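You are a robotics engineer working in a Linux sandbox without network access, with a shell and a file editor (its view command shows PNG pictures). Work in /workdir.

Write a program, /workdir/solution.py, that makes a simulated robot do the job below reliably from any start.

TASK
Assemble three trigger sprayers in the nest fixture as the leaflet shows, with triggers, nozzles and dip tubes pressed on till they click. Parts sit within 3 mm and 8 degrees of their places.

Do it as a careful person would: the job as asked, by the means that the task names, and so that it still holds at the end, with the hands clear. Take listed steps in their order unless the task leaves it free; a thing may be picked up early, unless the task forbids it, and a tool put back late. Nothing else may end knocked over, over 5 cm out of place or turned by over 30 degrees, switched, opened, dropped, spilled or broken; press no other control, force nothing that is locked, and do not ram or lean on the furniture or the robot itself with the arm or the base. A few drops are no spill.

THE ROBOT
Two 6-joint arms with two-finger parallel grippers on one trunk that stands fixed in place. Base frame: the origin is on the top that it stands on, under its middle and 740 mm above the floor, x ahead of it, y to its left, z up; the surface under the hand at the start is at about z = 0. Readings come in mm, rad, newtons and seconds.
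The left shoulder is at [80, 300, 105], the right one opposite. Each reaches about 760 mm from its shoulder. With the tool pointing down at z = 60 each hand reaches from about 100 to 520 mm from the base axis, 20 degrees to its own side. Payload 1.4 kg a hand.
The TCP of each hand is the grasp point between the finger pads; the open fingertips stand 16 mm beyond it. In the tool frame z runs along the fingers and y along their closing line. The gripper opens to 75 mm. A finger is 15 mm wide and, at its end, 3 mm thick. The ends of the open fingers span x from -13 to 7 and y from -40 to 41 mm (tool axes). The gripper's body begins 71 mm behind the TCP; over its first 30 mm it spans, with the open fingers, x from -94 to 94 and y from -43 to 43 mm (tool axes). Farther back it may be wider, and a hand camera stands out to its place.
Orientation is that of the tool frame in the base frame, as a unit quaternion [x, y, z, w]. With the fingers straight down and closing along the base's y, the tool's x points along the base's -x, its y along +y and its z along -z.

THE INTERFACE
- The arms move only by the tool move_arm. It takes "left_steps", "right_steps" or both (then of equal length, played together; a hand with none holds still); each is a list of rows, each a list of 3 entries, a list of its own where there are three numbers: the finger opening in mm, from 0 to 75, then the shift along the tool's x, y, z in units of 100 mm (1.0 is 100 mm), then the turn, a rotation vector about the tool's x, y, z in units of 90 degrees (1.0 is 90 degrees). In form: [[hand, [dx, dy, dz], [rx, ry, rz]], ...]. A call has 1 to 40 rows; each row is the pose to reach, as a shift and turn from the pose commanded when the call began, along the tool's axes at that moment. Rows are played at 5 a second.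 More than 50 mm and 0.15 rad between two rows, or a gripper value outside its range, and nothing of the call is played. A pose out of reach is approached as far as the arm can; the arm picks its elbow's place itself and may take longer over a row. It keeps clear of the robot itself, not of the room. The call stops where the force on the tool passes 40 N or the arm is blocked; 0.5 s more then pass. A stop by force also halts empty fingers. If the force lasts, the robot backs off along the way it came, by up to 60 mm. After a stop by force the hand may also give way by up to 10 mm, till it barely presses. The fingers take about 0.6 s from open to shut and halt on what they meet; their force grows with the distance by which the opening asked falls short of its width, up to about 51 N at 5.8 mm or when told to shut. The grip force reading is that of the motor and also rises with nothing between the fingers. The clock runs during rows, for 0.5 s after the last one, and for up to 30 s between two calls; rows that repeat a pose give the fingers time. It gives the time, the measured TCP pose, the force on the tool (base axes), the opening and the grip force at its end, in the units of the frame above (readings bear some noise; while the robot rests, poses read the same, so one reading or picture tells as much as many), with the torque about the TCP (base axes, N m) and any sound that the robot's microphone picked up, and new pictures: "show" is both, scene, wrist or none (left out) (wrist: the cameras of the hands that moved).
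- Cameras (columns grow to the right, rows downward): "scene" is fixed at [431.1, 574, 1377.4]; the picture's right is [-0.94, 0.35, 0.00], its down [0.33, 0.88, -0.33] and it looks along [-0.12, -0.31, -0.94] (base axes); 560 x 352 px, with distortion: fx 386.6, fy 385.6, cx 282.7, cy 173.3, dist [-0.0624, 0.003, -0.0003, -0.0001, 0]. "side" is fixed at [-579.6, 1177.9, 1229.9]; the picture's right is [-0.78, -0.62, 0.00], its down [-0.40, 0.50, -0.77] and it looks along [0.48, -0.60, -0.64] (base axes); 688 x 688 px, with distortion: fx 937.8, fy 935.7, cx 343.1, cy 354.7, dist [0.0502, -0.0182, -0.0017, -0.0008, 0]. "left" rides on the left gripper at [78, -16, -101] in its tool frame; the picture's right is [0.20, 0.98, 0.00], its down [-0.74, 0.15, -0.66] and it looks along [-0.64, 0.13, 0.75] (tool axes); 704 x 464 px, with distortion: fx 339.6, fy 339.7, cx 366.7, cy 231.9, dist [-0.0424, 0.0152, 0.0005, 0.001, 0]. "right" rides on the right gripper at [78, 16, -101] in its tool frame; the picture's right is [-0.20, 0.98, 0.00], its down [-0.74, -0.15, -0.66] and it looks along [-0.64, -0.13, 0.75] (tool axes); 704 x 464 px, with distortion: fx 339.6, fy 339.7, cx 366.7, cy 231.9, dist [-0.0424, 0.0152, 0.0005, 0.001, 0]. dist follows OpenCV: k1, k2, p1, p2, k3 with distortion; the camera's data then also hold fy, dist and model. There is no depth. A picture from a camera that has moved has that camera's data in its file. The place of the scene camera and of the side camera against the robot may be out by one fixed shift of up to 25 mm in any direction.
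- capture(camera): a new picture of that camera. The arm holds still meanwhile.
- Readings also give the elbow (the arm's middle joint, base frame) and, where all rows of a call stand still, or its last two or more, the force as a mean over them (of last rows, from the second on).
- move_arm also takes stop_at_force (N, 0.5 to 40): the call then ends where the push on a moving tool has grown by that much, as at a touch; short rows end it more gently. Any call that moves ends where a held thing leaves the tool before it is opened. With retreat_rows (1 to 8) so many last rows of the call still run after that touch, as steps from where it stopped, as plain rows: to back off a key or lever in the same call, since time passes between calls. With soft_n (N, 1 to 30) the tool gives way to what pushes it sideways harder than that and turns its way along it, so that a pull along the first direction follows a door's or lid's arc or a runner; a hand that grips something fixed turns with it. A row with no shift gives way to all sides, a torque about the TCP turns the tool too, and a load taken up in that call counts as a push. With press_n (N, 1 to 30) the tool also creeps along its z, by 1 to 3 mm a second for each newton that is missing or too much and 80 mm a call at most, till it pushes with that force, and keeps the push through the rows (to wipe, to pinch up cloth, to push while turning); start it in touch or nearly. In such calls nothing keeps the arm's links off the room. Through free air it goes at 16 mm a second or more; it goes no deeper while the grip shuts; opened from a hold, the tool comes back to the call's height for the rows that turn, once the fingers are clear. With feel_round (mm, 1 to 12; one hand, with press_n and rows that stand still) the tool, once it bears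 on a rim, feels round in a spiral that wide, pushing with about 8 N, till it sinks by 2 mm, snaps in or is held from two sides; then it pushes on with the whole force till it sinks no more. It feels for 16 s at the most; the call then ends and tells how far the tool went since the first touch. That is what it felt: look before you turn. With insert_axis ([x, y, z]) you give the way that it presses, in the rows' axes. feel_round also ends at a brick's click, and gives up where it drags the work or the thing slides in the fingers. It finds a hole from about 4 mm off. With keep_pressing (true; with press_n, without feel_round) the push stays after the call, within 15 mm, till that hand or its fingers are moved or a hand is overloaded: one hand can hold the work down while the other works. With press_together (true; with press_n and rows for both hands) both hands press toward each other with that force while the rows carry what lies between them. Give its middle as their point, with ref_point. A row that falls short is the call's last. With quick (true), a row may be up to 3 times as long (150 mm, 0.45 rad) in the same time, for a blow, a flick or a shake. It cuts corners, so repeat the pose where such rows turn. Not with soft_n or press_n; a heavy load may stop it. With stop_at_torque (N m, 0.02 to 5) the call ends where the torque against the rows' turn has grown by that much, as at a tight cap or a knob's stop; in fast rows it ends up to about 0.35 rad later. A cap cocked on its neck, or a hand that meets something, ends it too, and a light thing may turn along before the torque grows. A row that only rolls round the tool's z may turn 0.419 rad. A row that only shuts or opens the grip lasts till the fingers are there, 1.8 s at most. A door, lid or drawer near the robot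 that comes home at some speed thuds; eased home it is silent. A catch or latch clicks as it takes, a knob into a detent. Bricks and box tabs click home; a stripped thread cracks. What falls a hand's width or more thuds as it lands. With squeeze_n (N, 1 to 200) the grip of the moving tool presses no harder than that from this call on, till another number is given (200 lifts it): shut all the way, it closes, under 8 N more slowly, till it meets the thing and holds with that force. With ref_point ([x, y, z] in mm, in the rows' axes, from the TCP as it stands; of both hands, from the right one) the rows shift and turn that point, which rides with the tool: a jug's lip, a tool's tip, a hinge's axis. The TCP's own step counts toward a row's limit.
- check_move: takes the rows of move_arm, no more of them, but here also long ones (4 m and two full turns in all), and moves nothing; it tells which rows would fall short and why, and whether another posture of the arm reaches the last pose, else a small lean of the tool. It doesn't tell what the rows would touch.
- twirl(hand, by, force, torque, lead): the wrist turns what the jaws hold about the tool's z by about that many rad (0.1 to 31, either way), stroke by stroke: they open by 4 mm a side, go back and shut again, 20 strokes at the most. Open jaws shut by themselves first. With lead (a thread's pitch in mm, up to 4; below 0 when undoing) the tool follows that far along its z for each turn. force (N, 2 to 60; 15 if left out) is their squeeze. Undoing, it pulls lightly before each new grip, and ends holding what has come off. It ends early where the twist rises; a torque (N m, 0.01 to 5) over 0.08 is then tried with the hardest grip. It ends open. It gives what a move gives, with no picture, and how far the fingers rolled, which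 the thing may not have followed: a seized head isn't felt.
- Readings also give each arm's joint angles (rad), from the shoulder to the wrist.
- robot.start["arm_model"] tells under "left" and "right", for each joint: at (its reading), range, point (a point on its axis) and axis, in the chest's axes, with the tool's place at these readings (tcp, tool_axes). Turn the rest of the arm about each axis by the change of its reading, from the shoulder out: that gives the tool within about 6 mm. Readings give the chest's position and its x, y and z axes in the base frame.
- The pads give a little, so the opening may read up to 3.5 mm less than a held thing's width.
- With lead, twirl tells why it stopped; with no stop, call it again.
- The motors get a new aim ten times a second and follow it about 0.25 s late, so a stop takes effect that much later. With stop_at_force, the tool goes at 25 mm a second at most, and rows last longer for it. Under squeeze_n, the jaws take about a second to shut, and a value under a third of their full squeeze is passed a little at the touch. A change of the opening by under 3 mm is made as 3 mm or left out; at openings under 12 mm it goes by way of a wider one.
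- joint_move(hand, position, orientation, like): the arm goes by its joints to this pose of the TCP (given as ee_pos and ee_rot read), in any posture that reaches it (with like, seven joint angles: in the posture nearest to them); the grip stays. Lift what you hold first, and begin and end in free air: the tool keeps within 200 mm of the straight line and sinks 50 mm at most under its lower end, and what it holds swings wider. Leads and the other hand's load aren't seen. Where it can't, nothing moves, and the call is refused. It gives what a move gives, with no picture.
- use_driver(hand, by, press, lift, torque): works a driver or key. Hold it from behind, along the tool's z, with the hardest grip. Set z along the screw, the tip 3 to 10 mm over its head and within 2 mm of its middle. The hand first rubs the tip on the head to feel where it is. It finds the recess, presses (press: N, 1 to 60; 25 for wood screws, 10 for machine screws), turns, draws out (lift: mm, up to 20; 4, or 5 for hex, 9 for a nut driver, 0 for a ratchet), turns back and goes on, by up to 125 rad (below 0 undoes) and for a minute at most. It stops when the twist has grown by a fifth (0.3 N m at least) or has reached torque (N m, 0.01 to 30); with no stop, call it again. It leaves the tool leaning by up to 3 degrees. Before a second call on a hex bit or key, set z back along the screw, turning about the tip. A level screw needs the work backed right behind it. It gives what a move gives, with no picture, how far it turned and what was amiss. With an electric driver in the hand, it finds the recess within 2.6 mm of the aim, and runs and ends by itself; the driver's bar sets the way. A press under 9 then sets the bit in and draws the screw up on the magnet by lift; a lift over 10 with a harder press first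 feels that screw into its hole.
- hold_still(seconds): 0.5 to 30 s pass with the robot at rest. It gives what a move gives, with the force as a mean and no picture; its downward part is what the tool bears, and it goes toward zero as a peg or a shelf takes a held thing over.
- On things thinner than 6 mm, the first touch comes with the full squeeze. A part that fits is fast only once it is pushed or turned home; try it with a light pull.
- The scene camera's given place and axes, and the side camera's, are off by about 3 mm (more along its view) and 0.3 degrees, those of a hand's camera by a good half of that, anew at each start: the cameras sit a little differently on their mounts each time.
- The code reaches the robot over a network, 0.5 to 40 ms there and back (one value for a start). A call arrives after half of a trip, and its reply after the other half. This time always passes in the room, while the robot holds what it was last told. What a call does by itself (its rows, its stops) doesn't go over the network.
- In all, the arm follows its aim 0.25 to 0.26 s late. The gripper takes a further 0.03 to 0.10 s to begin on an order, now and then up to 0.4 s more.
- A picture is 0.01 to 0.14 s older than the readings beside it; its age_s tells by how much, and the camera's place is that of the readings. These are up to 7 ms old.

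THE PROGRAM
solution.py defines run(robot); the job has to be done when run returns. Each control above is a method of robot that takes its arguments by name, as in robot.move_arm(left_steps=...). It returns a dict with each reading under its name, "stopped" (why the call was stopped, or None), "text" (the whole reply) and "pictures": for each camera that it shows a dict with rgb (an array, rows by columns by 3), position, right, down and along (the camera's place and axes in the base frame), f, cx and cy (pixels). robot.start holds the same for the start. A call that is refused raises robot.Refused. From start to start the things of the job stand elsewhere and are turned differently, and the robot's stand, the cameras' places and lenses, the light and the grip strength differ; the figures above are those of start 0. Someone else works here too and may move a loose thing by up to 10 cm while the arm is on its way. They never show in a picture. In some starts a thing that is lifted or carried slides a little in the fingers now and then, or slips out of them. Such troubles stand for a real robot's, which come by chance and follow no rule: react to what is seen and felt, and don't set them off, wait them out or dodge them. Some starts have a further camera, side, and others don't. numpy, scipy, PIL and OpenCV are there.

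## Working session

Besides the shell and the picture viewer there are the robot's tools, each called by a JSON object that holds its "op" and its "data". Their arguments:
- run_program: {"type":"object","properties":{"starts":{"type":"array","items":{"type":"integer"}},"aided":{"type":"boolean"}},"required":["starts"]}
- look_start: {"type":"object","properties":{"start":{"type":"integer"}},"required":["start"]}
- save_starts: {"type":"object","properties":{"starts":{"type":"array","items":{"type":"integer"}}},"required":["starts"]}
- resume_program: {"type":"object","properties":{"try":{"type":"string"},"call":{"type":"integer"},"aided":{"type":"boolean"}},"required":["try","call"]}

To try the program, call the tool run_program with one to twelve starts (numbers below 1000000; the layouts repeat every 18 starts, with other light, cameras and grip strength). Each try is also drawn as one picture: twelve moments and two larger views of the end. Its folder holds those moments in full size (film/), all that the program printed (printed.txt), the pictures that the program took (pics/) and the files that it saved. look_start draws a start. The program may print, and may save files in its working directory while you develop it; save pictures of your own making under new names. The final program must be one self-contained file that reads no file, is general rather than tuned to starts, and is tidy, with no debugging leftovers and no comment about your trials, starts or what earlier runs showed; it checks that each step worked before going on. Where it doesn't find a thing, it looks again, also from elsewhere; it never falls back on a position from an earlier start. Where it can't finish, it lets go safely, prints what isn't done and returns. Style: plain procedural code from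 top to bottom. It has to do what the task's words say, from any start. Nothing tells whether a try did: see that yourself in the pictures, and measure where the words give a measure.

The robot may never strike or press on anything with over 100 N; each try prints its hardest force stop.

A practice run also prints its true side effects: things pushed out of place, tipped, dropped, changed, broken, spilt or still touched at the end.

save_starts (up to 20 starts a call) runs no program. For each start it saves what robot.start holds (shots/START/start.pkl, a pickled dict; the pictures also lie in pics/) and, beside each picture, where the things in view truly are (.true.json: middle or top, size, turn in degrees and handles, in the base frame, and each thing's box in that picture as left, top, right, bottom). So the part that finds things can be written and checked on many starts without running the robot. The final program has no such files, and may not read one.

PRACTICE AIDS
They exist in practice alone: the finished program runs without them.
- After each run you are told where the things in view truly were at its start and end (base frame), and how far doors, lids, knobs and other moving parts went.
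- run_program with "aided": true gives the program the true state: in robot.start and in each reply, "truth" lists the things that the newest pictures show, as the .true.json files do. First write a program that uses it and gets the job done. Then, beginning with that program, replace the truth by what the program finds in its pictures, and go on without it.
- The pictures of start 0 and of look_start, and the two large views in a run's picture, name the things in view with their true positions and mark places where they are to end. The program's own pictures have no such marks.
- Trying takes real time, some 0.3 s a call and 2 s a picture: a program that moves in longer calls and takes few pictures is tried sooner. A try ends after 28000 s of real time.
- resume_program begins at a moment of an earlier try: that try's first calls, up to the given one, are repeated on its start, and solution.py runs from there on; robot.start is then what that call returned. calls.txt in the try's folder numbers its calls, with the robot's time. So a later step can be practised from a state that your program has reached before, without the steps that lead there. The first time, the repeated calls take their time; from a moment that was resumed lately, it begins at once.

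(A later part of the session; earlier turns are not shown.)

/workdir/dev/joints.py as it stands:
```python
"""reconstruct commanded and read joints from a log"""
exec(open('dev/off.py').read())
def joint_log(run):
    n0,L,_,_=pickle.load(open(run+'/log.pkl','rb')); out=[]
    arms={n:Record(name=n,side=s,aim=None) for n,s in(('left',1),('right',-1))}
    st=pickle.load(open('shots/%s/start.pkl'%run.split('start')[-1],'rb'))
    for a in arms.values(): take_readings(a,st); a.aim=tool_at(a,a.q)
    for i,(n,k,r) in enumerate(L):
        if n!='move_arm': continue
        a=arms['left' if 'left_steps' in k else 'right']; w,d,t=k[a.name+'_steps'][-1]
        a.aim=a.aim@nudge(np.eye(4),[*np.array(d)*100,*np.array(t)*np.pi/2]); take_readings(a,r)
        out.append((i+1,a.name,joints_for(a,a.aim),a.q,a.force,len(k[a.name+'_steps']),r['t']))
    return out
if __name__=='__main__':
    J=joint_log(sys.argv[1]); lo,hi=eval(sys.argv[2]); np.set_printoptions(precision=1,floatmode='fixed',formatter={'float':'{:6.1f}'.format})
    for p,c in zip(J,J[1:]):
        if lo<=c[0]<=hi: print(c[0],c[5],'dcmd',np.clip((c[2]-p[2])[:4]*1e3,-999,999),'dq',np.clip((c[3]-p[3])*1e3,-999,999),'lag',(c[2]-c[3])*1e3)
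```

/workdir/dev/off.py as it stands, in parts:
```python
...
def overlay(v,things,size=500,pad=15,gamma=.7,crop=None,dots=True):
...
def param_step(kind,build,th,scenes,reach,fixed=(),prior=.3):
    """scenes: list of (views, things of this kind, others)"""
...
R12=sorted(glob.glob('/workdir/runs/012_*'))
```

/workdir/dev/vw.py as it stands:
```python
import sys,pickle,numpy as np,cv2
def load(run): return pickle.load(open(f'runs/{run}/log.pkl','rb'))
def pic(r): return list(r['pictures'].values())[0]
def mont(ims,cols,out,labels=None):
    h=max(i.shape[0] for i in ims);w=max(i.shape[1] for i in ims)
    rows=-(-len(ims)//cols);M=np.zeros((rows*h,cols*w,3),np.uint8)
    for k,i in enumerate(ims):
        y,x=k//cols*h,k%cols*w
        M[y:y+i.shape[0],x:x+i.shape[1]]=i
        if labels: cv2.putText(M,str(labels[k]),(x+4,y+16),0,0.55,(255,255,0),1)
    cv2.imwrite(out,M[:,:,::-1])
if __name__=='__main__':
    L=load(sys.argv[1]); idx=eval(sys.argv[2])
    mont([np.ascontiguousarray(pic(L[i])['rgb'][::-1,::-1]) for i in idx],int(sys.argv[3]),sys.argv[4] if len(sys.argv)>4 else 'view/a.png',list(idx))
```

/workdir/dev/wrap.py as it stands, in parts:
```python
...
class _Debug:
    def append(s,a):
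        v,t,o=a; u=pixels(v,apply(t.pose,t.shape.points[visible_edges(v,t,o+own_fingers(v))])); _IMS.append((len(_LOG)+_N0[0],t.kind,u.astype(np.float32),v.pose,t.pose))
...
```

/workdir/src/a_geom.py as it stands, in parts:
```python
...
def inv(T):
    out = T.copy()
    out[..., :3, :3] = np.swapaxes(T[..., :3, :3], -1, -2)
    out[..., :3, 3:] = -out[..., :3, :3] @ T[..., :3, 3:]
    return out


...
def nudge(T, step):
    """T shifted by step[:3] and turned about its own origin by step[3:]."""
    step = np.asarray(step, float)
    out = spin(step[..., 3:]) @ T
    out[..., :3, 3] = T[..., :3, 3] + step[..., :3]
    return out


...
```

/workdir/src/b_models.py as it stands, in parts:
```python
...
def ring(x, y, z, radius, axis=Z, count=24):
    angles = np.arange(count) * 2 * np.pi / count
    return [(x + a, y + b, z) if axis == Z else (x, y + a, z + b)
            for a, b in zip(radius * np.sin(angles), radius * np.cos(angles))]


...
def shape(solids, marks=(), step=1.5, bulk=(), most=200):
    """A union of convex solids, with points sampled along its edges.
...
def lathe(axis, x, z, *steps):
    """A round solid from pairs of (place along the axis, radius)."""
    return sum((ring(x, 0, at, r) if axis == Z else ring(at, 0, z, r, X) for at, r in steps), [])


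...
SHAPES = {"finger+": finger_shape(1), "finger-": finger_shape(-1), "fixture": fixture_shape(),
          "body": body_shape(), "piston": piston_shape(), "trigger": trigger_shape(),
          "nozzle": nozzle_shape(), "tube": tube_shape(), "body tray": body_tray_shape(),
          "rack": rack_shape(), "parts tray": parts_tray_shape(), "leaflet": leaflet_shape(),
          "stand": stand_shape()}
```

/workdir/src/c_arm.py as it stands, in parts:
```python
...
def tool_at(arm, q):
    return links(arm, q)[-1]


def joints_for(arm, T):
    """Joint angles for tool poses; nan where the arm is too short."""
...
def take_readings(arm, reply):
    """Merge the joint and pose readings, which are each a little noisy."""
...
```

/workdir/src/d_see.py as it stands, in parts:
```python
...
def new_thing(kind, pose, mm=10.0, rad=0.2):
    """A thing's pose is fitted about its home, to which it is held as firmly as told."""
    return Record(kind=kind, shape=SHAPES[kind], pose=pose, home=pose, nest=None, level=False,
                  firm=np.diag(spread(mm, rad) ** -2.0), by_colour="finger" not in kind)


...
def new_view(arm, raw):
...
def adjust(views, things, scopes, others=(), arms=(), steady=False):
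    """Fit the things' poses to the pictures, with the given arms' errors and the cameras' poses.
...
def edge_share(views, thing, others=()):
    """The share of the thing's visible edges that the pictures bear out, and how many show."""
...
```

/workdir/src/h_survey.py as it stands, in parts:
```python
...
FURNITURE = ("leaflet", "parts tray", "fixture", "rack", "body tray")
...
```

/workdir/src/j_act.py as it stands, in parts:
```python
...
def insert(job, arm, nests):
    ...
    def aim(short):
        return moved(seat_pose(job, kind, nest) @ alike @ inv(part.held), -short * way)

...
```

View /workdir/view/a.png

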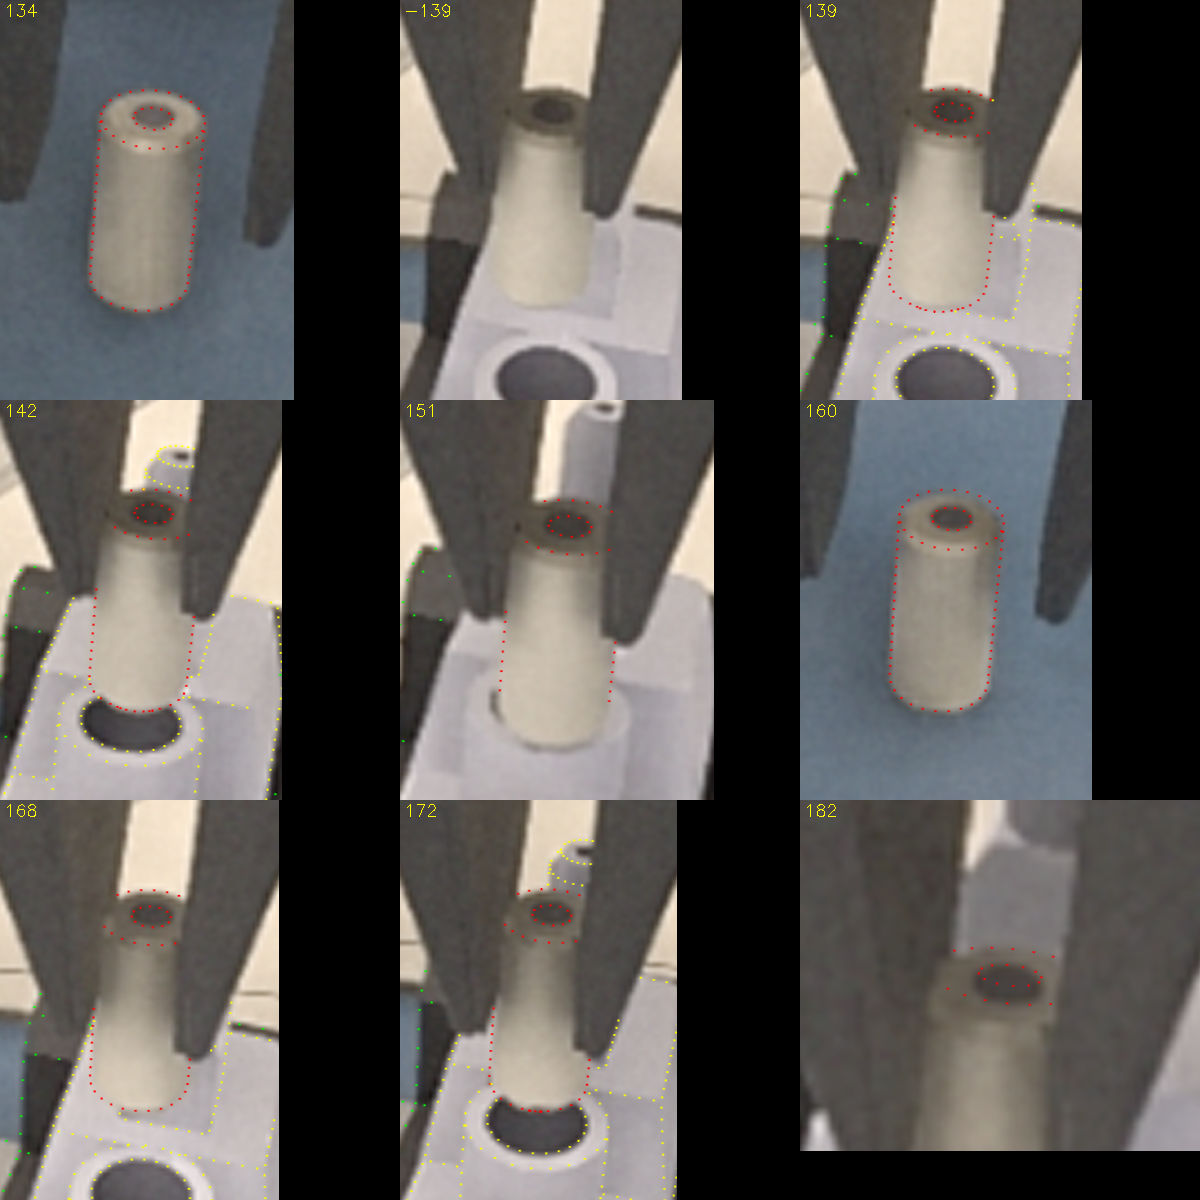

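```bash
cd /workdir && grep -E "snap|press|result|grip|held" runs/013_start21/notes.txt | sed -n 28,200p | cut -c1-110
```

```text
215 pressed [1.6 2.5 8.8 1.1 2.8 0.2] [-0.7 -0.3 11.1]
216 held [ 2.3  0.  -0.6 -0.5  7.4  0.3]
220 result [-14.5  -0.2  35.3]
231 grip [-2.5  1.  -1.4 -0.2 -0.4  0.1] 16.10 16.70
234 held [-1.1 -0.3 -1.7  0.2 -2.5  2. ]
237 held [-1.2 -0.3 -1.4  0.8 -2.4  1.8]
244 press 8 [ 1.2  0.1 15.8] [ 1.8 -0.3 -3.  -0.1 -0.4 -0. ] 0 16.00
245 press 14 [ 5.1  0.3 24.4] [-3.7  2.2 -1.3  0.5  0.8 -0.1] 0 16.00
246 press 20 [ 3.  -0.2 27.8] [ 0.   0.5 -1.1  0.1  0.1  0. ] 0 16.00
247 press 26 [ 4.3  0.4 33.1] [-0.3  0.3 -1.5  0.1  0.3 -0. ] 0 16.00
248 pressed [-1.2  2.  10.5 -0.7  0.8  0.3] [1.6 0.4 7.7]
249 held [-1.2 -0.3 -1.7  0.2 -2.6  1.5]
253 result [ 3.8 -0.7 51.2]
261 grip [ 0.2  0.6  0.1 -1.2  0.2 -1.2] 16.00 16.70
264 held [ 0.2  0.2 -0.4 -0.4 -0.7  1. ]
270 held [ 0.2  0.2 -0.4 -0.4 -0.6  0.7]
281 press 8 [-0.9  1.2 11.8] [ 0.2  0.1 -1.2  0.1  0.1 -0. ] 0 15.80
282 REPLY None ['heard: snap']
282 press 14 [-0.5  1.2 17.5] [ 0.1  0.1 -1.8  0.2  0.2  0. ] 0 15.80
283 press 20 [ 1.1  0.  25.6] [-1.3  0.9 -2.5  0.   0.  -0. ] 0 15.80
284 press 26 [ 1.2  0.2 28.7] [-0.2  0.3 -1.5  0.2  0.1 -0. ] 0 15.80
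285 pressed [-0.2 -0.7 -0.4 -0.2  0.1 -0.1] [ 1.8 -0.3  6.9]
286 held [-0.   0.1 -0.2  0.2 -0.7  0.9]
290 result [ 3.5  0.2 47.7]
300 grip [-0.7 -0.2 -1.4 -0.1  0.1  0.3] 16.00 16.70
303 held [-0.1 -0.3 -0.2  0.5  0.   0.2]
305 held [-0.1 -0.3 -0.1  0.6  0.   0.1]
316 press 8 [-1.4 -0.  13.9] [-0.   0.6 -1.5 -0.  -0.1  0.1] 0 16.00
317 REPLY None ['heard: snap']
317 press 14 [-1.4 -0.2 22.1] [-0.7  0.4 -1.8  0.1  0.1 -0. ] 0 16.00
318 press 20 [-1.8  0.5 25.2] [-1.2  0.7 -2.3  0.2  0.5 -0. ] 0 16.00
319 press 26 [-0.5  0.4 27.4] [-0.9  0.4 -2.9  0.1  0.1  0. ] 0 16.00
320 pressed [-0.5  0.7  0.9 -0.3  0.2  0.3] [-2.7  0.6  4.8]
321 held [-0.1 -0.2 -0.2  0.3  0.1  0. ]
325 result [ 3.5  0.4 47.7]
335 grip [ 0.3  0.2  0.  -0.2  0.3  0. ] 16.70 17
338 held [-0.1 -0.  -0.2 -0.2  0.7  0. ]
341 held [ 0.  -0.1 -0.3 -0.1  0.8  0. ]
349 REPLY None ['heard: snap']
349 press 8 [-1.9  0.4 15.5] [-0.4  0.5 -1.8  0.2  0.2  0. ] 0 16.70
350 press 14 [-2.7  1.1 22.7] [-0.2  0.  -1.3 -0.  -0.   0. ] 0 16.70
351 press 20 [-1.5  1.  24.7] [-1.8  0.9 -3.9  0.3  0.6 -0. ] 0 16.70
352 press 26 [-3.   0.8 28.6] [-0.   0.2 -1.6  0.1  0.3  0. ] 0 16.70
353 pressed [ 0.1  0.8  0.8 -0.  -0.1  0.5] [-0.1 -0.4  8.5]
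354 held [ 0.1 -0.1 -0.3 -0.   1.   0. ]
358 result [ 3.5  0.  60.2]
376 grip [ 0.2  0.4 -0.  -0.3  0.2 -0.3] 16.50 17
379 held [ 0.6 -0.1 -0.2 -0.1  0.7 -0.8]
384 held [ 0.6 -0.  -0.3 -0.3  0.7 -0.8]
392 REPLY None ['heard: snap']
392 press 8 [ 1.   0.3 10.4] [-0.   1.1 -2.4  0.1  0.1  0.1] 0 16.50
393 press 14 [ 1.4 -0.3 19.5] [-0.2  0.1 -1.3 -0.  -0.1 -0. ] 0 16.50
394 press 20 [-0.2  0.7 24.2] [-0.4  0.2 -1.4  0.1  0.1 -0. ] 0 16.50
395 press 26 [-1.   1.9 26.2] [-0.4  0.3 -3.2  0.4  0.5  0. ] 0 16.50
396 pressed [ 0.6 -0.1 -0.3  0.  -0.1 -0.4] [-0.9  1.1  1.3]
397 held [ 0.7 -0.2 -0.5  0.1  1.2 -0.3]
401 result [ 3.6 -0.2 60.4]
448 grip [-0.9 -0.9 -0.7  2.   0.   1. ] 16.20 17
464 grip [ 1.3 -0.3 -0.2 -0.1 -0.2 -0.4] 16.40 17
467 held [ 0.5 -0.1 -0.2  0.3  0.7  0.2]
471 held [ 0.4 -0.  -0.2  0.   0.5  0.3]
479 REPLY None ['heard: snap, snap']
479 press 8 [ 1.4  1.1 16.1] [-0.3 -0.  -1.7  0.1  0.1 -0. ] 0 16.40
480 press 14 [ 0.7  0.4 22.5] [ 0.   0.1 -1.  -0.  -0.1  0. ] 0 16.40
481 press 20 [ 0.7  0.9 26.7] [-1.1  0.1 -2.2  0.2  0.5 -0.1] 0 16.40
482 press 26 [-1.5  0.8 27.3] [ 0.2  0.3 -3.   0.2  0.4  0. ] 0 16.40
483 pressed [ 0.3 -0.1  0.6 -0.  -0.6  0.1] [-1.8  1.   5.3]
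484 held [ 0.7  0.2 -0.4 -0.6  2.5 -0.1]
488 result [ 3.6 -0.  61.5]
497 grip [ 0.3  0.1 -0.   0.3 -0.   0.5] 15.50 11.80
509 grip [-1.   0.2 -0.7  0.1 -0.2  0.2] 15.70 11.80
521 grip [ 0.4 -0.5  0.1 -0.  -0.4  0.4] 10.40 11.80
524 held [ 1.3  0.1  0.1 -0.3  0.9 -0.4]
526 held [ 1.4  0.1  0.3 -0.3  0.9 -0.3]
534 press 8 [-5.9 -1.   0.5] [ 1.5  0.7  1.3 -0.1 -0.2  0.2] 0 10.40
535 press 14 [-12.6   1.1  -1.3] [ 1.4 -0.3  1.1 -0.  -0.3  0. ] 0 10.40
536 press 20 [-14.9  -0.3   0.2] [ 1.1  0.4  0.8  0.1 -0.3  0.1] 0 10.40
537 press 26 [-20.   -0.6   0.2] [ 0.9 -0.   1.2 -0.2 -0.3  0. ] 0 10.40
538 REPLY None ['heard: snap']
538 pressed [-0.4 -0.5  0.4  0.2 -1.1 -0.4] [-0.1 -0.2  0.3]
539 held [ 1.5  0.1  0.1 -0.3  1.  -0.4]
543 result [-34.3   0.1  30. ]
553 grip [ 1.3 -1.6  0.2  0.3 -0.1 -0.3] 10.40 11.80
556 held [-0.1  0.1 -0.5 -0.4 -1.1 -0.4]
559 held [-0.1  0.1 -0.5 -0.4 -1.1 -0.4]
563 press 8 [-12.6   0.7   6.9] [ 1.3  0.6  1.1 -0.  -0.2  0.2] 0 10.40
564 press 14 [-17.2   1.5   5.7] [ 1.   0.2  0.8  0.1 -0.1  0.1] 0 10.40
565 REPLY None ['heard: snap']
565 press 20 [-18.6   1.4   3.7] [ 7.6  0.3  3.5 -0.2 -1.7  0.9] 0 10.40
566 press 26 [-19.    1.3  -0.6] [ 0.9  0.5  0.9  0.1 -0.3  0.2] 0 10.40
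567 pressed [-2.4  0.9  0.9  0.1 -0.6  0.4] [ 0.4 -0.6  0.6]
568 held [-0.2 -0.  -0.6 -0.2 -1.6 -0.3]
572 result [-34.8   0.1  30.1]
579 grip [-0.2  0.3 -0.4 -0.   0.2  0.1] 10.40 11.80
594 grip [15.7  1.2 -4.3 -0.1  0.  -0.7] 0.00 11.80
603 grip [-0.6  0.2 -0.2  0.1 -0.7 -0.1] 10.40 11.80
606 held [-1.1  0.2 -0.  -0.2 -0.9 -0.2]
608 held [-1.2  0.1  0.2 -0.2 -1.  -0.1]
616 press 8 [-6.8  0.4  0.8] [ 2.   0.3  0.6 -0.2 -0.2  0.2] 0 10.40
617 press 14 [-9.1 -0.1 -0.5] [ 1.6  0.6  0.9 -0.1 -0.2  0.3] 0 10.40
618 REPLY None ['heard: snap']
618 press 20 [-14.5   0.5  -1. ] [ 1.9  0.4  0.9 -0.  -0.5  0.3] 0 10.40
619 press 26 [-18.8  -0.3  -0.4] [ 0.9  0.8  0.5  0.1 -0.2  0.2] 0 10.40
620 pressed [ 1.1  0.1  0.7  0.6 -0.7 -1.3] [-0.9 -0.7  0.7]
621 held [-0.9  0.3  0.  -0.4 -0.6 -0.4]
625 result [-34.3  -0.   30. ]
```

```bash
cd /workdir && export OMP_NUM_THREADS=1; python3 dev/joints.py runs/013_start21 "137,149"; python3 dev/joints.py runs/013_start21 "588,595"; cat > /tmp/a.py <<'EOF'
__name__='x'
exec(open('dev/joints.py').read())
def jl(run):
    st,L=pickle.load(open(run+'/log.pkl','rb')); out=[]
    arms={n:Record(name=n,side=s,aim=None) for n,s in(('left',1),('right',-1))}
    for a in arms.values(): take_readings(a,st); a.aim=tool_at(a,a.q)
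    for i,(n,k,r) in enumerate(L):
        if n!='move_arm': continue
        if 'out of reach' in r['text'] or r['stopped']: break
        a=arms['left' if 'left_steps' in k else 'right']; rows=k[a.name+'_steps']
        P=[a.aim@nudge(np.eye(4),[*np.array(d)*100,*np.array(t)*np.pi/2]) for w,d,t in rows]; a.aim=P[-1]; take_readings(a,r)
        if len(P)>4: out.append((a.name,joints_for(a,P[-1])-joints_for(a,P[-5]),joints_for(a,P[-1])-a.q))
    return out
for run in R12:
    o=jl(run)
    for h in('left','right'):
        D=np.array([x[1] for x in o if x[0]==h]); Lg=np.array([x[2] for x in o if x[0]==h])*1e3; res=[]
        for j in range(6):
            m=np.abs(D[:,j])>0.015; A=np.c_[np.ones(m.sum()),np.sign(D[m,j])]
            c=np.linalg.lstsq(A,Lg[m,j],rcond=None)[0]; res.append('%5.1f%5.1f~%3.1f'%(*c,np.std(Lg[m,j]-A@c) if m.sum() else 0))
        print(run[-3:],h[0],len(D),' | '.join(res))
EOF
python3 /tmp/a.py
```

```text
137 3 dcmd [   0.0  -39.7  -94.3  143.3] dq [  -2.6  -40.4  -87.7  117.2   -0.9   -0.4] lag [   3.1   -1.3   -5.3   19.0    6.5    5.6]
138 8 dcmd [-232.5  303.7 -434.7  143.2] dq [-230.9  301.9 -440.0  155.4   73.3  212.8] lag [   1.5    0.5   -0.0    6.8    6.7   11.4]
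140 11 dcmd [  32.8 -131.7  174.5 -184.7] dq [  29.9 -125.7  169.5 -167.9   32.9   10.3] lag [   4.4   -5.6    5.0   -9.9   10.0   10.4]
141 2 dcmd [   0.0    7.0   -7.6   -0.0] dq [   1.6    1.3   -0.8   -0.3    0.3   -0.3] lag [   2.8    0.1   -1.9   -9.6    9.7   10.7]
143 2 dcmd [  -0.1    3.7    0.5    0.0] dq [   0.7   -0.1    0.3   -1.4   -0.5    1.6] lag [   2.0    3.9   -1.7   -8.2   10.2    9.1]
144 2 dcmd [  -0.0    0.2    2.5    0.0] dq [   1.0    7.2   -3.0   -3.8    4.7    0.8] lag [   0.9   -3.0    3.8   -4.4    5.6    8.3]
145 2 dcmd [   1.9  -10.7   10.1    0.0] dq [   4.9   -5.4    4.9    0.3    4.9    1.1] lag [  -2.1   -8.3    9.0   -4.7    0.6    7.2]
146 2 dcmd [   0.0   -1.2    1.2   -0.0] dq [  -1.3    0.1    0.7   -0.0   -0.3   -0.4] lag [  -0.8   -9.6    9.5   -4.7    1.0    7.6]
147 5 dcmd [  -0.0    9.0   12.7  -19.2] dq [   1.6    0.2   15.3   -6.7    0.1    0.9] lag [  -2.4   -0.9    7.0  -17.2    0.9    6.8]
148 4 dcmd [   0.0    2.0   13.5  -15.4] dq [  -3.4   -3.7    9.0  -12.5   -0.5   -0.6] lag [   1.0    4.8   11.5  -20.2    1.4   -0.7]
149 6 dcmd [  -0.0    6.1    8.9   20.7] dq [  -0.4   -1.7    7.0   -7.4   -1.8   -0.0] lag [   1.4   12.6   13.4    7.9   -0.3   -0.6]
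588 5 dcmd [   8.1  182.0   50.2 -230.4] dq [   6.4   55.1   84.5 -121.3    3.8    5.9] lag [  84.4  363.3  213.1 -613.6   72.0   75.7]
590 2 dcmd [  -2.3    1.9  -29.2   24.3] dq [   3.4   18.9  -18.4   17.5    4.9   -0.5] lag [  78.7  346.2  202.3 -606.8   64.9   73.7]
591 2 dcmd [   1.8    2.0  -14.4   10.9] dq [   4.3   17.6  -19.0   19.2    6.7   -1.5] lag [  76.2  330.6  206.8 -615.1   57.2   74.0]
592 2 dcmd [   2.6    2.7  -15.5   11.0] dq [  -1.0    8.8  -10.4   11.5    0.8   -0.3] lag [  79.8  324.5  201.7 -615.6   55.5   73.1]
593 2 dcmd [   1.0    2.7  -11.2    7.5] dq [   4.3   15.2   -7.8  -74.9   -1.1    2.2] lag [  76.5  312.0  198.4 -533.3   55.9   70.1]
594 4 dcmd [   0.0    0.0   -0.0    0.0] dq [  -1.9    2.2   -3.2   -7.9    0.5    1.1] lag [  78.3  309.9  201.5 -525.4   55.4   69.0]
595 2 dcmd [   0.0    0.0    0.0    0.0] dq [  -0.1    0.2   -0.3    0.2   -2.3   -0.3] lag [  78.4  309.7  201.8 -525.5   57.7   69.3]
126 l 12  -1.2  1.6~2.0 |   2.1  1.7~2.4 |  -6.1 -2.0~0.0 |   1.2  5.3~0.0 |   0.0  0.0~0.0 |  -0.6  8.9~2.1
126 r 12  -1.5  1.9~3.0 |   2.8  2.7~0.4 |  -0.7  3.0~0.0 |   2.1  5.7~0.0 |   0.0  0.0~0.0 |  -0.5 11.8~1.1
127 l 12  -0.4 -1.0~2.7 |   2.8  2.9~1.9 |  -2.9  6.8~0.0 |   1.2 10.2~0.0 |   0.0  0.0~0.0 |  -0.7  9.5~3.4
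127 r 12   0.5 -0.3~1.1 |   3.7  3.0~2.9 |  -8.4  0.2~0.0 |   0.7  8.3~0.0 |   0.0  0.0~0.0 |   0.1  8.9~1.7
129 l 12  -0.4 -0.5~1.3 |   2.4  2.0~2.5 |  -6.1  1.2~0.0 |  -0.3 10.0~0.0 |   0.0  0.0~0.0 |   2.3  8.8~0.9
129 r 12  -0.9  0.8~1.9 |   0.7  5.2~1.0 |   2.3  6.1~0.0 |  -0.8  9.4~0.0 |   0.0  0.0~0.0 |   2.1  9.0~3.0
131 l 12  -0.2  1.3~2.9 |   1.7  5.0~2.1 | -10.3  7.5~0.0 |   7.4 12.7~0.0 |   0.0  0.0~0.0 |   0.0 10.3~2.5
131 r 12   0.1  1.2~1.6 |  -2.2  1.9~2.3 |   4.8  3.1~0.0 |   1.1  4.8~0.0 |   0.0  0.0~0.0 |  -1.4 10.8~1.6
132 l 12   0.1 -0.2~1.5 |   1.4  4.0~1.3 |  -2.3  4.4~0.0 |  -2.8  7.7~0.0 |   0.0  0.0~0.0 |  -0.7 10.5~1.8
132 r 12   0.3  0.8~2.9 |   0.8  1.4~1.2 |  -1.5 -1.8~0.0 |  -4.1  8.3~0.0 |   0.0  0.0~0.0 |   0.8 12.0~1.7
137 l 12  -2.0  1.3~2.4 |   2.5  5.7~2.4 |   1.1  6.7~0.0 |  -1.6  7.5~0.0 |   0.0  0.0~0.0 |  -3.2 10.4~1.8
137 r 12  -0.5  0.6~3.2 |   1.1  4.6~3.5 |  -6.1  4.1~0.0 |   0.0 11.3~0.0 |   0.0  0.0~0.0 |  -1.4 12.5~1.1
138 l 12  -0.1 -0.3~1.5 |  -6.0  1.6~3.5 |   9.3  3.3~0.0 |  -5.8  6.5~0.0 |   0.0  0.0~0.0 |  -0.4 11.6~2.3
138 r 12   0.0  1.5~2.4 |  -0.8  3.1~2.3 |   0.7  2.2~0.0 |  -4.5  9.6~0.0 |   0.0  0.0~0.0 |   0.4 10.2~3.2
139 l 12   0.3  0.5~1.7 |   1.6  3.4~2.3 |  -7.1  1.1~0.0 |   2.5  8.3~0.0 |   0.0  0.0~0.0 |  -0.9  9.1~1.7
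139 r 12  -0.4  0.4~2.0 |   1.6  5.3~2.8 |   0.1  5.2~0.0 |  -2.1  6.5~0.0 |   0.0  0.0~0.0 |  -2.0  9.3~1.6
140 l 12  -0.4  0.8~2.1 |   4.4  4.4~1.6 |  -3.5  4.3~0.0 |   2.0  6.6~0.0 |   0.0  0.0~0.0 |  -0.8 10.0~3.2
140 r 12  -0.4  0.0~1.8 |   0.1  1.4~3.2 |  -1.7 -2.6~0.0 |  -4.3  6.8~0.0 |   0.0  0.0~0.0 |   0.0 12.4~1.4
143 l 12   0.3 -0.6~1.9 |  -0.6  5.2~1.3 |   0.6  3.7~0.0 |  -2.7  8.7~0.0 |   0.0  0.0~0.0 |   1.4 10.6~3.0
143 r 12  -0.0  1.0~2.9 |   0.8  2.5~2.4 |   0.4  3.6~0.0 |  -4.4  8.3~0.0 |   0.0  0.0~0.0 |  -1.0  9.6~2.0
```

```bash
cd /workdir && grep REPLY runs/013_start21/notes.txt | grep -v snap | cut -c1-420 | awk 'NR<=3 || NR%9==0'; grep REPLY runs/013_start21/notes.txt | grep -v snap | cut -d' ' -f1 | tr '\n' ' '; awk '$1>=572 && $1<=604' runs/013_start21/notes.txt | cut -c1-300
```

```text
404 REPLY None ["left hand out of reach, approached as far as the arm can: row 3 (row 3: the arm would meet the robot's body; short by 13.0 mm and 0.0 rad)"]
407 REPLY None ["left hand out of reach, approached as far as the arm can: row 3 (row 3: the arm would meet the robot's body; short by 14.0 mm and 0.0 rad)"]
410 REPLY None ["left hand out of reach, approached as far as the arm can: row 3 (row 3: the arm would meet the robot's body; short by 13.0 mm and 0.0 rad)"]
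404 407 410 414 418 423 427 431 572 refine fixture 0.84 691.75 [ 0.1  0.3 -0.5  0.2  0.1 -0.1]
572 refine body 0.62 203.57 [-0.1  0.3 -1.1  0.2  0.4  0. ]
572 body [ 0.9 -1.1 -0.3 -0.5 -0.1 -0.6]
572 refine tube 0.62 80.37 [ 1.4 -0.2 -1.3  0.2  2.1  0.6]
572 result [-34.8   0.1  30.1]
572 checkpoint
572 PLAN tube [289.1 337.7  20.3] left 25.69 True
572 travel left 560 3
574 refine tube 0.71 68.48 [ 0.5 -0.2  0.   0.  -0.  -0.1]
574 belief 0.70
574 travel left 90 1
577 refine tube 0.66 90.53 [ 0.1  0.2 -0.  -0.   0.1 -0. ]
577 settle [-1.6  0.5 -1.1]
578 settle [0.2 0.3 0.5]
579 grip [-0.2  0.3 -0.4 -0.   0.2  0.1] 10.40 11.80
580 travel left 649 3
584 checkpoint
584 PLAN tube [170.5  29.1   5.9] left 5.83 False
584 travel left 412 1
586 refine tube 0.51 73.47 [-0.5  3.5  0.1 -0.1 -0.   0.4]
586 belief 0.50
586 travel left 127 1
589 refine tube 0.60 105.23 [-0.6 -0.6  0.3 -0.1 -0.   0.3]
589 settle [ 0.4 -4.1  0.8]
590 settle [ 0.2 -3.4  1. ]
591 settle [-0. -3.  1.]
592 settle [-0.2 -2.9  1. ]
594 grip [15.7  1.2 -4.3 -0.1  0.  -0.7] 0.00 11.80
596 checkpoint
596 PLAN tube [169.3  32.1   6.3] left 11.82 False
596 travel left 133 1
598 refine tube 0.50 71.83 [-0.   1.2  0.1 -0.1 -0.   0.8]
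598 belief 0.50
598 travel left 126 1
601 refine tube 0.42 106.36 [-0.4 -1.2 -0.3 -0.1 -0.  -0.3]
601 settle [-0.8 -0.6 -1.6]
602 settle [ 0.3 -0.2  0.3]
603 grip [-0.6  0.2 -0.2  0.1 -0.7 -0.1] 10.40 11.80
604 travel left 469 1
```

```bash
cd /workdir && python3 dev/ov.py '013*' "490,494,502,506,514,518,545,550,574,578,583,589" 4 330 tube; awk '$1>=488 && $1<=522' runs/013_start21/notes.txt | grep -v settle| cut -c1-200
```

```text
488 refine fixture 0.82 533.27 [-0.  -0.4  0.1 -0.   0.1 -0.1]
488 refine body 0.67 202.69 [-0.1  0.1 -0.1  0.6 -0.1 -0.3]
488 body [ 1.2 -1.2 -0.4 -0.9 -1.9 -0.5]
488 refine nozzle 0.77 93.70 [-0.1 -1.1  0.5  1.3  0.4  0.7]
488 result [ 3.6 -0.  61.5]
488 checkpoint
488 checkpoint
488 PLAN tube [289.1 385.7  20.4] left 7.43 False
488 travel left 880 1
490 refine tube 0.61 69.34 [-1.4 -0.8 -0.  -0.   0.  -0. ]
490 belief 0.60
490 travel left 99419 3
493 refine tube 0.56 85.58 [-0.5  0.   0.1 -0.   0.1 -0.1]
497 grip [ 0.3  0.1 -0.   0.3 -0.   0.5] 15.50 11.80
499 checkpoint
499 PLAN tube [289.1 433.7  20.4] left 7.78 False
499 travel left 302 1
501 refine tube 0.62 64.03 [-0.6 -0.1  0.  -0.   0.  -0. ]
501 belief 0.61
501 travel left 161 1
504 refine tube 0.47 89.19 [-0.7  0.   0.3 -0.  -0.1 -0. ]
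509 grip [-1.   0.2 -0.7  0.1 -0.2  0.2] 15.70 11.80
511 checkpoint
511 PLAN tube [287.2 384.9  20.4] left 17.49 False
511 travel left 219 1
513 refine tube 0.52 70.51 [ 1.6  0.2  0.1 -0.  -0.   0. ]
513 belief 0.52
513 travel left 423 3
516 refine tube 0.49 87.91 [ 0.6 -0.  -0.4 -0.   0.1  0. ]
521 grip [ 0.4 -0.5  0.1 -0.  -0.4  0.4] 10.40 11.80
522 travel left 956 3
```

View /workdir/view/a.png

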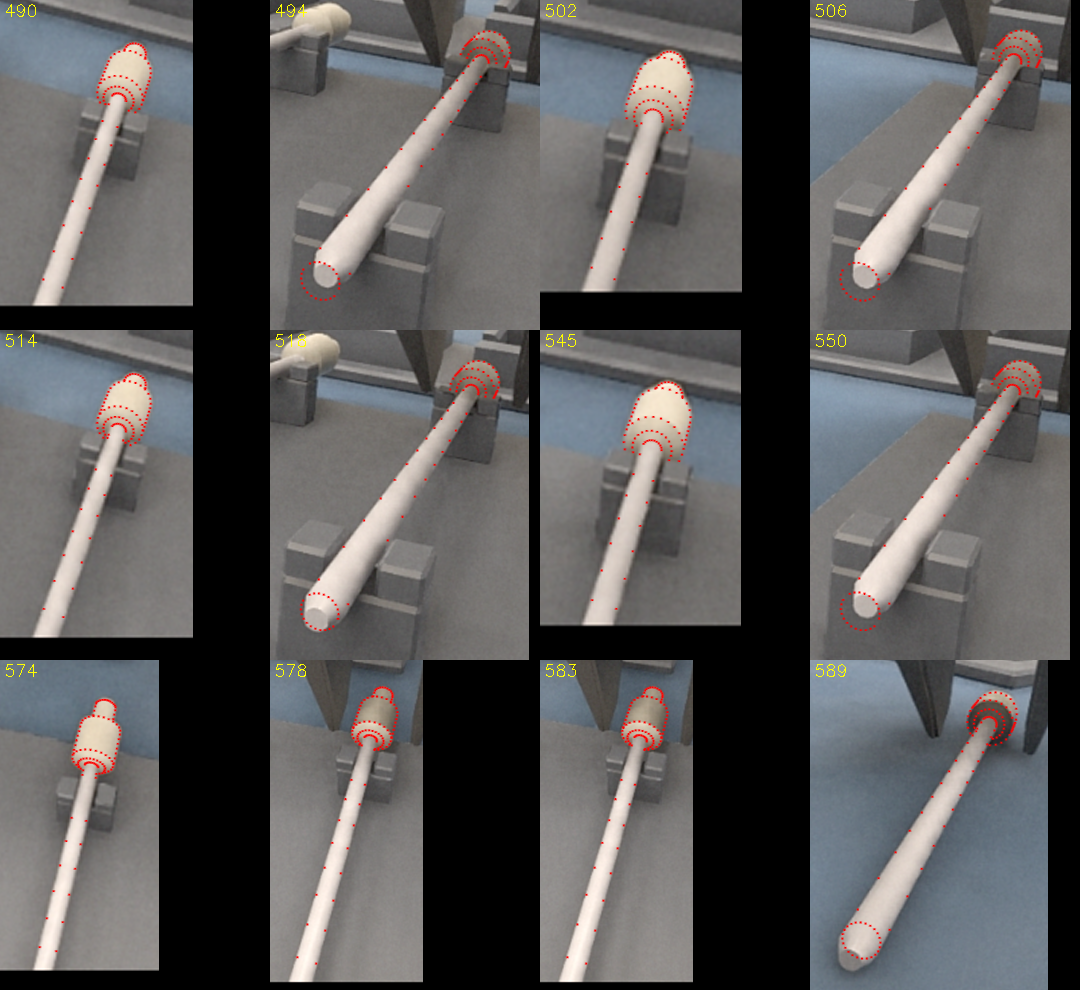

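```bash
cd /workdir && ls runs/013_start21/film; python3 -c "
import cv2,glob,sys
sys.path.insert(0,'dev')
from vw import mont
f=sorted(glob.glob('runs/013_start21/film/*'))
ims=[cv2.imread(x)[:,:,::-1] for x in (f[0],f[-3],f[-2],f[-1])]; print([i.shape for i in ims])
mont(ims,2,'view/b.png')"
```

```text
00_0s.png
01_42s.png
02_70s.png
03_123s.png
04_157s.png
05_220s.png
06_272s.png
07_377s.png
08_471s.png
09_653s.png
10_764s.png
11_879s.png
[(400, 640, 3), (400, 640, 3), (400, 640, 3), (400, 640, 3)]
```

View /workdir/view/b.png

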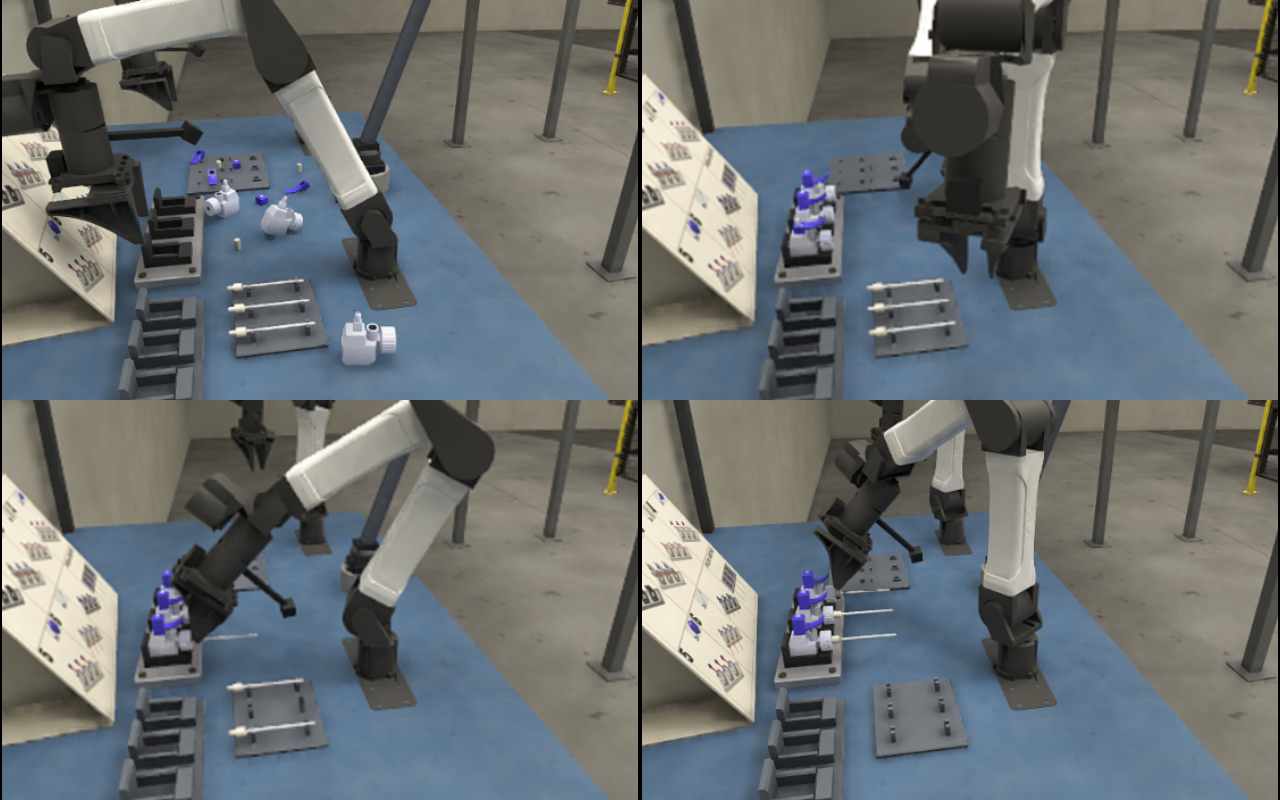

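```bash
cd /workdir && python3 dev/ov.py '013*' "237,249,-249,253,270,286,290,354,358" 3 400 trigger,nozzle; awk '$1>=234 && $1<=249' runs/013_start21/notes.txt | grep -E " in |offset"| cut -c1-200;  awk '$1>=272 && $1<=282 || $1>=343 && $1<=349 || $1>=527 && $1<=534' runs/013_start21/notes.txt | grep -E " in |offset"| cut -c1-200
```

```text
234 offset [ 0.8  1.6 36.7  0.  -1.8 -1.5]
237 offset [ 1.1  0.4 26.2 -1.1  0.5  0.2]
239 offset [ 0.2 -0.1 26.4 -1.1  0.6  0.3] [3.5 0.2 0. ]
240 in -21.97 [-0.2 -0.5 21.2 -1.2  0.5  0.3] [ 2.7 -0.5  0.7]
241 in -17.58 [ 0.8 -0.6 18.2 -1.2  0.4  0.2] [-0.2 -0.   1. ]
242 in -13.18 [ 0.2 -0.  14.4 -1.   0.5  0.3] [ 4.3 -0.1  7.8]
243 in -8.79 [ 1.2 -0.3 12.3 -1.1  0.3  0.3] [ 3.7 -0.1 10.4]
274 offset [-1.   0.6 25.9  0.1  0.4 -0.1] [-1.   0.   0.1]
275 in -21.59 [-0.1  0.2 21.   0.1  0.3 -0. ] [ 1.8 -0.9  0.8]
276 in -17.27 [-0.9  0.3 15.9  0.1  0.4 -0.1] [ 1.5 -1.1 -0.2]
277 in -12.95 [-0.3  0.3 11.6  0.   0.3 -0.1] [ 2.  -1.7  0.4]
278 in -8.64 [-0.3  0.5  7.9 -0.   0.2 -0. ] [ 2.9 -2.1  1.1]
279 in -4.32 [-0.2  0.   3.  -0.   0.2 -0.1] [ 1.1 -0.6  0.8]
280 in 0.00 [-0.5 -0.3  0.5 -0.1  0.2 -0.1] [ 2.7 -1.1  7.1]
345 offset [ 0.4 -0.1 14.2 -0.1  0.   0.4] [ 1.1 -1.1 -0.1]
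346 in -9.44 [-0.2  0.2  8.5 -0.   0.1  0.4] [ 1.2 -0.5  1. ]
347 in -4.72 [-0.8  0.2  3.3 -0.   0.1  0.4] [ 1.3 -0.5  0.5]
348 in 0.00 [-0.1  0.3  1.7 -0.1 -0.   0.4] [-2.2  0.6  6.5]
530 offset [-11.8   0.1  -0.2   0.1  -1.1  -0.3] [-1.1 -0.2 -1.6]
531 in -7.84 [-7.6 -0.4 -0.1  0.1 -1.3 -0.3] [-1.8 -0.1 -0.6]
532 in -3.92 [-3.7 -0.9  0.3  0.1 -1.3 -0.3] [-1.8  0.1 -1. ]
533 in 0.00 [-1.  -0.5 -0.6  0.1 -1.  -0.4] [-5.3  0.4  2. ]
```

View /workdir/view/a.png

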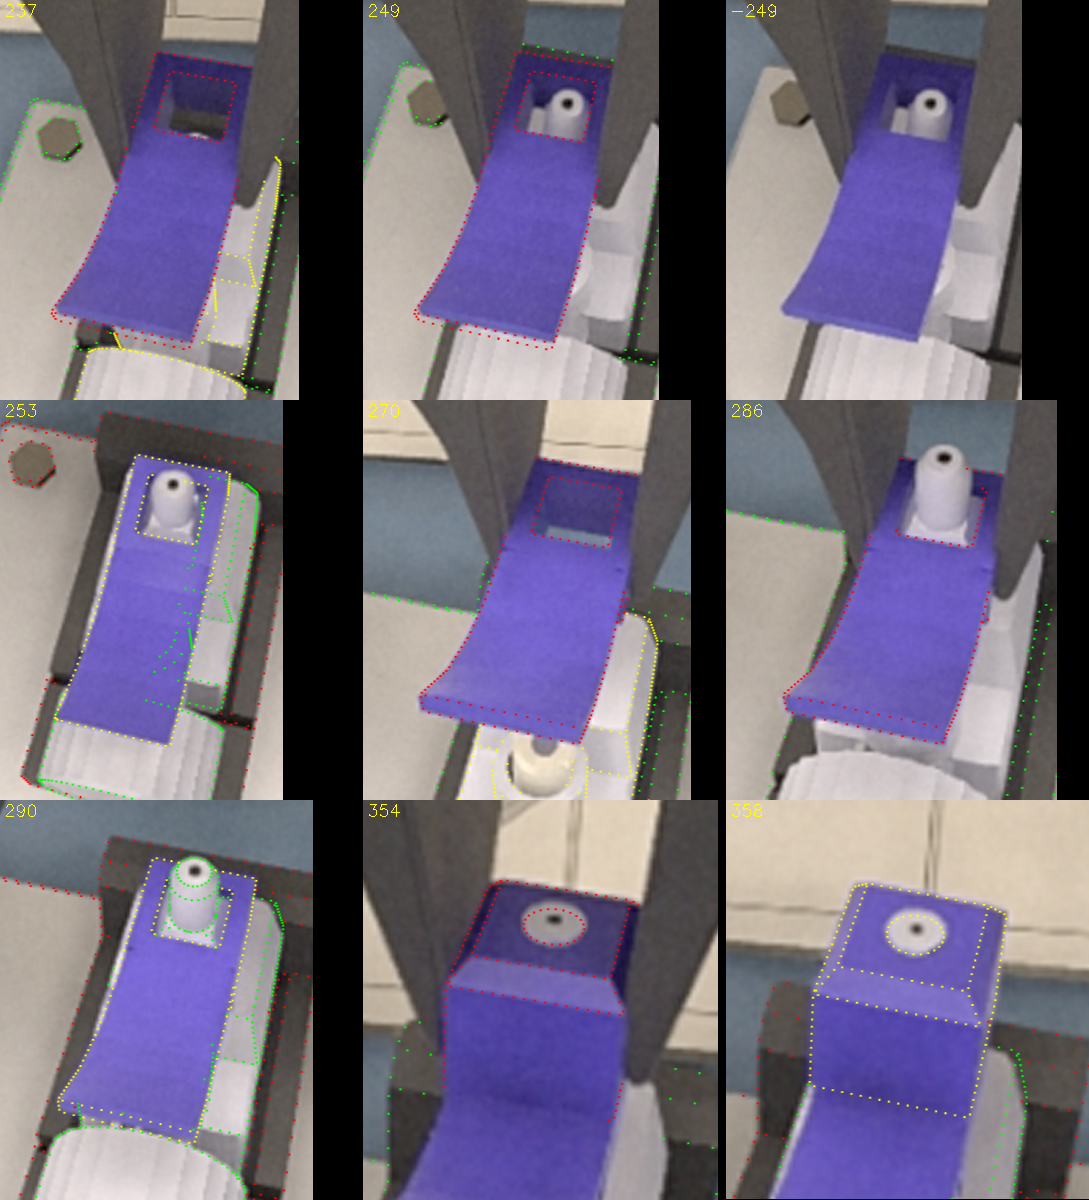

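```bash
cd /workdir && cat >> dev/off.py <<'EOF'
def run_views(run,wanted=None):
    """{call:(view,[(kind,pose)...])} from a development log"""
    run=glob.glob('/workdir/runs/'+run)[0]; n0,L,CK,IMS=pickle.load(open(run+'/log.pkl','rb')); import zlib
    c=pickle.loads(zlib.decompress(CK[min(CK)])); arms={a['name']:Record(**a) for a in c['arms']}
    caps=[i+1+n0 for i,(n,k,r) in enumerate(L) if r.get('pictures')]
    files=sorted((f for f in glob.glob(run+'/pics/*.png') if not os.path.basename(f).startswith('000')),key=lambda f:int(os.path.basename(f).split('_')[0]))[-len(caps):]
    out={}
    for i,(n,k,r) in enumerate(L):
        if n=='move_arm': take_readings(arms['left' if 'left_steps' in k else 'right'],r)
        U=[m for m in IMS if m[0]==i+1+n0]
        if n=='capture' and U and (wanted is None or i+1+n0 in wanted):
            v=new_view(arms[k['camera']],{**r['pictures'][k['camera']],'rgb':cv2.imread(files[caps.index(i+1+n0)])[:,:,::-1].copy()}); v.pose=v.home=U[0][3]; out[i+1+n0]=v,[(m[1],m[4]) for m in U]
    return out,[new_thing(t['kind'],t['pose']) for t in c['furniture']]
EOF
cat > /tmp/a.py <<'EOF'
exec(open('dev/off.py').read())
R,F=run_views('013*',[131,134,157,160,189,192,490,493,501,504,513,516,545,548,574,577,598,601])
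def piston(r=4.8,b=3.6,bh=1.2,t=4.1,th=.7,d=1.85,H=20,dh=0.05): return shape([lathe(Z,0,0,(0,b),(bh,r),(H-th,r),(H,t))],[(ring(0,0,H+dh,d,count=12),(0,0,1),1)],1.0)
def tube(L=109,e=1.,el=2.,r=1.92,h0=21.06,c0=1.5,r0=3.9,R=5.92,h1=8.66,c1=.6,r1=5.3,p=3.05,pl=.9,pe=1.9):
    return shape([lathe(X,0,0,(-L,e),(el-L,r),(-h0,r)),lathe(X,0,0,(-h0,r0),(c0-h0,R),(-h1-c1,R),(-h1,r1)),lathe(X,0,0,(-h1,p),(-pl,p),(0,pe))],most=14)
import inspect
ims=[]
for kind,build,groups in(('piston',piston,[(131,134),(157,160),(189,192)]),('tube',tube,[(490,493),(501,504),(513,516),(545,548),(574,577),(598,601)])):
    th={k:v.default for k,v in inspect.signature(build).parameters.items()}; SHAPES[kind]=build(**th); scenes=[]
    for g in groups:
        V=[R[c][0] for c in g]; t=new_thing(kind,R[g[0]][1][0][1]); t.firm=np.diag(np.array([3,3,.1,.003,.003,.1])**-2.); t.by_colour=False
        for v in V: v.firm=v.firm/4
        marks=[new_thing(f.kind,f.pose,1e-3,1e-5) for f in F if f.kind in FURNITURE[1:]]
        for m in marks: m.by_colour=False
        adjust(V,marks+[t],(5,3.5,2.5,2),F)
        for v in V: v.home=v.pose; v.firm=v.firm*4
        scenes.append((V,[t],F))
    for it in range(10): param_step(kind,build,th,scenes,6 if it<3 else 3 if it<6 else 2,prior=1)
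    print(th,[round(edge_share([v],T[0],F)[0],2) for V,T,O in scenes for v in V])
    rack=[f for f in F if f.kind=='rack'][0]
    if kind=='tube': print([(inv(rack.pose)@T[0].pose)[:3,3] for V,T,O in scenes])
    ims+=[overlay(v,T,400,crop=T) for V,T,O in scenes[-3:] for v in V]
os.remove('view/a.png'); mont(ims,4,'view/a.png')
EOF
export OMP_NUM_THREADS=1; python3 /tmp/a.py
```

```text
{'r': 4.803, 'b': 3.019, 'bh': 1.554, 't': 4.155, 'th': 0.99, 'd': 1.968, 'H': 20.457, 'dh': -0.062} [np.float64(0.87), np.float64(0.87), np.float64(0.86), np.float64(0.74), np.float64(0.86), np.float64(0.69)]
{'L': 107.98, 'e': 1.106, 'el': 2.22, 'r': 2.042, 'h0': 21.981, 'c0': 2.162, 'r0': 2.093, 'R': 5.974, 'h1': 8.4, 'c1': 0.27, 'r1': 5.323, 'p': 3.203, 'pl': 1.225, 'pe': 2.254} [np.float64(0.67), np.float64(0.57), np.float64(0.77), np.float64(0.54), np.float64(0.65), np.float64(0.54), np.float64(0.76), np.float64(0.55), np.float64(0.77), np.float64(0.79), np.float64(0.62), np.float64(0.48)]
[array([63.56,  0.4 , 20.2 ]), array([63.31, 48.48, 20.35]), array([63.29,  0.38, 20.37]), array([62.79, 48.41, 20.56]), array([ 63.79, -47.6 ,  20.33]), array([ -55.9 , -353.27,    6.5 ])]
```

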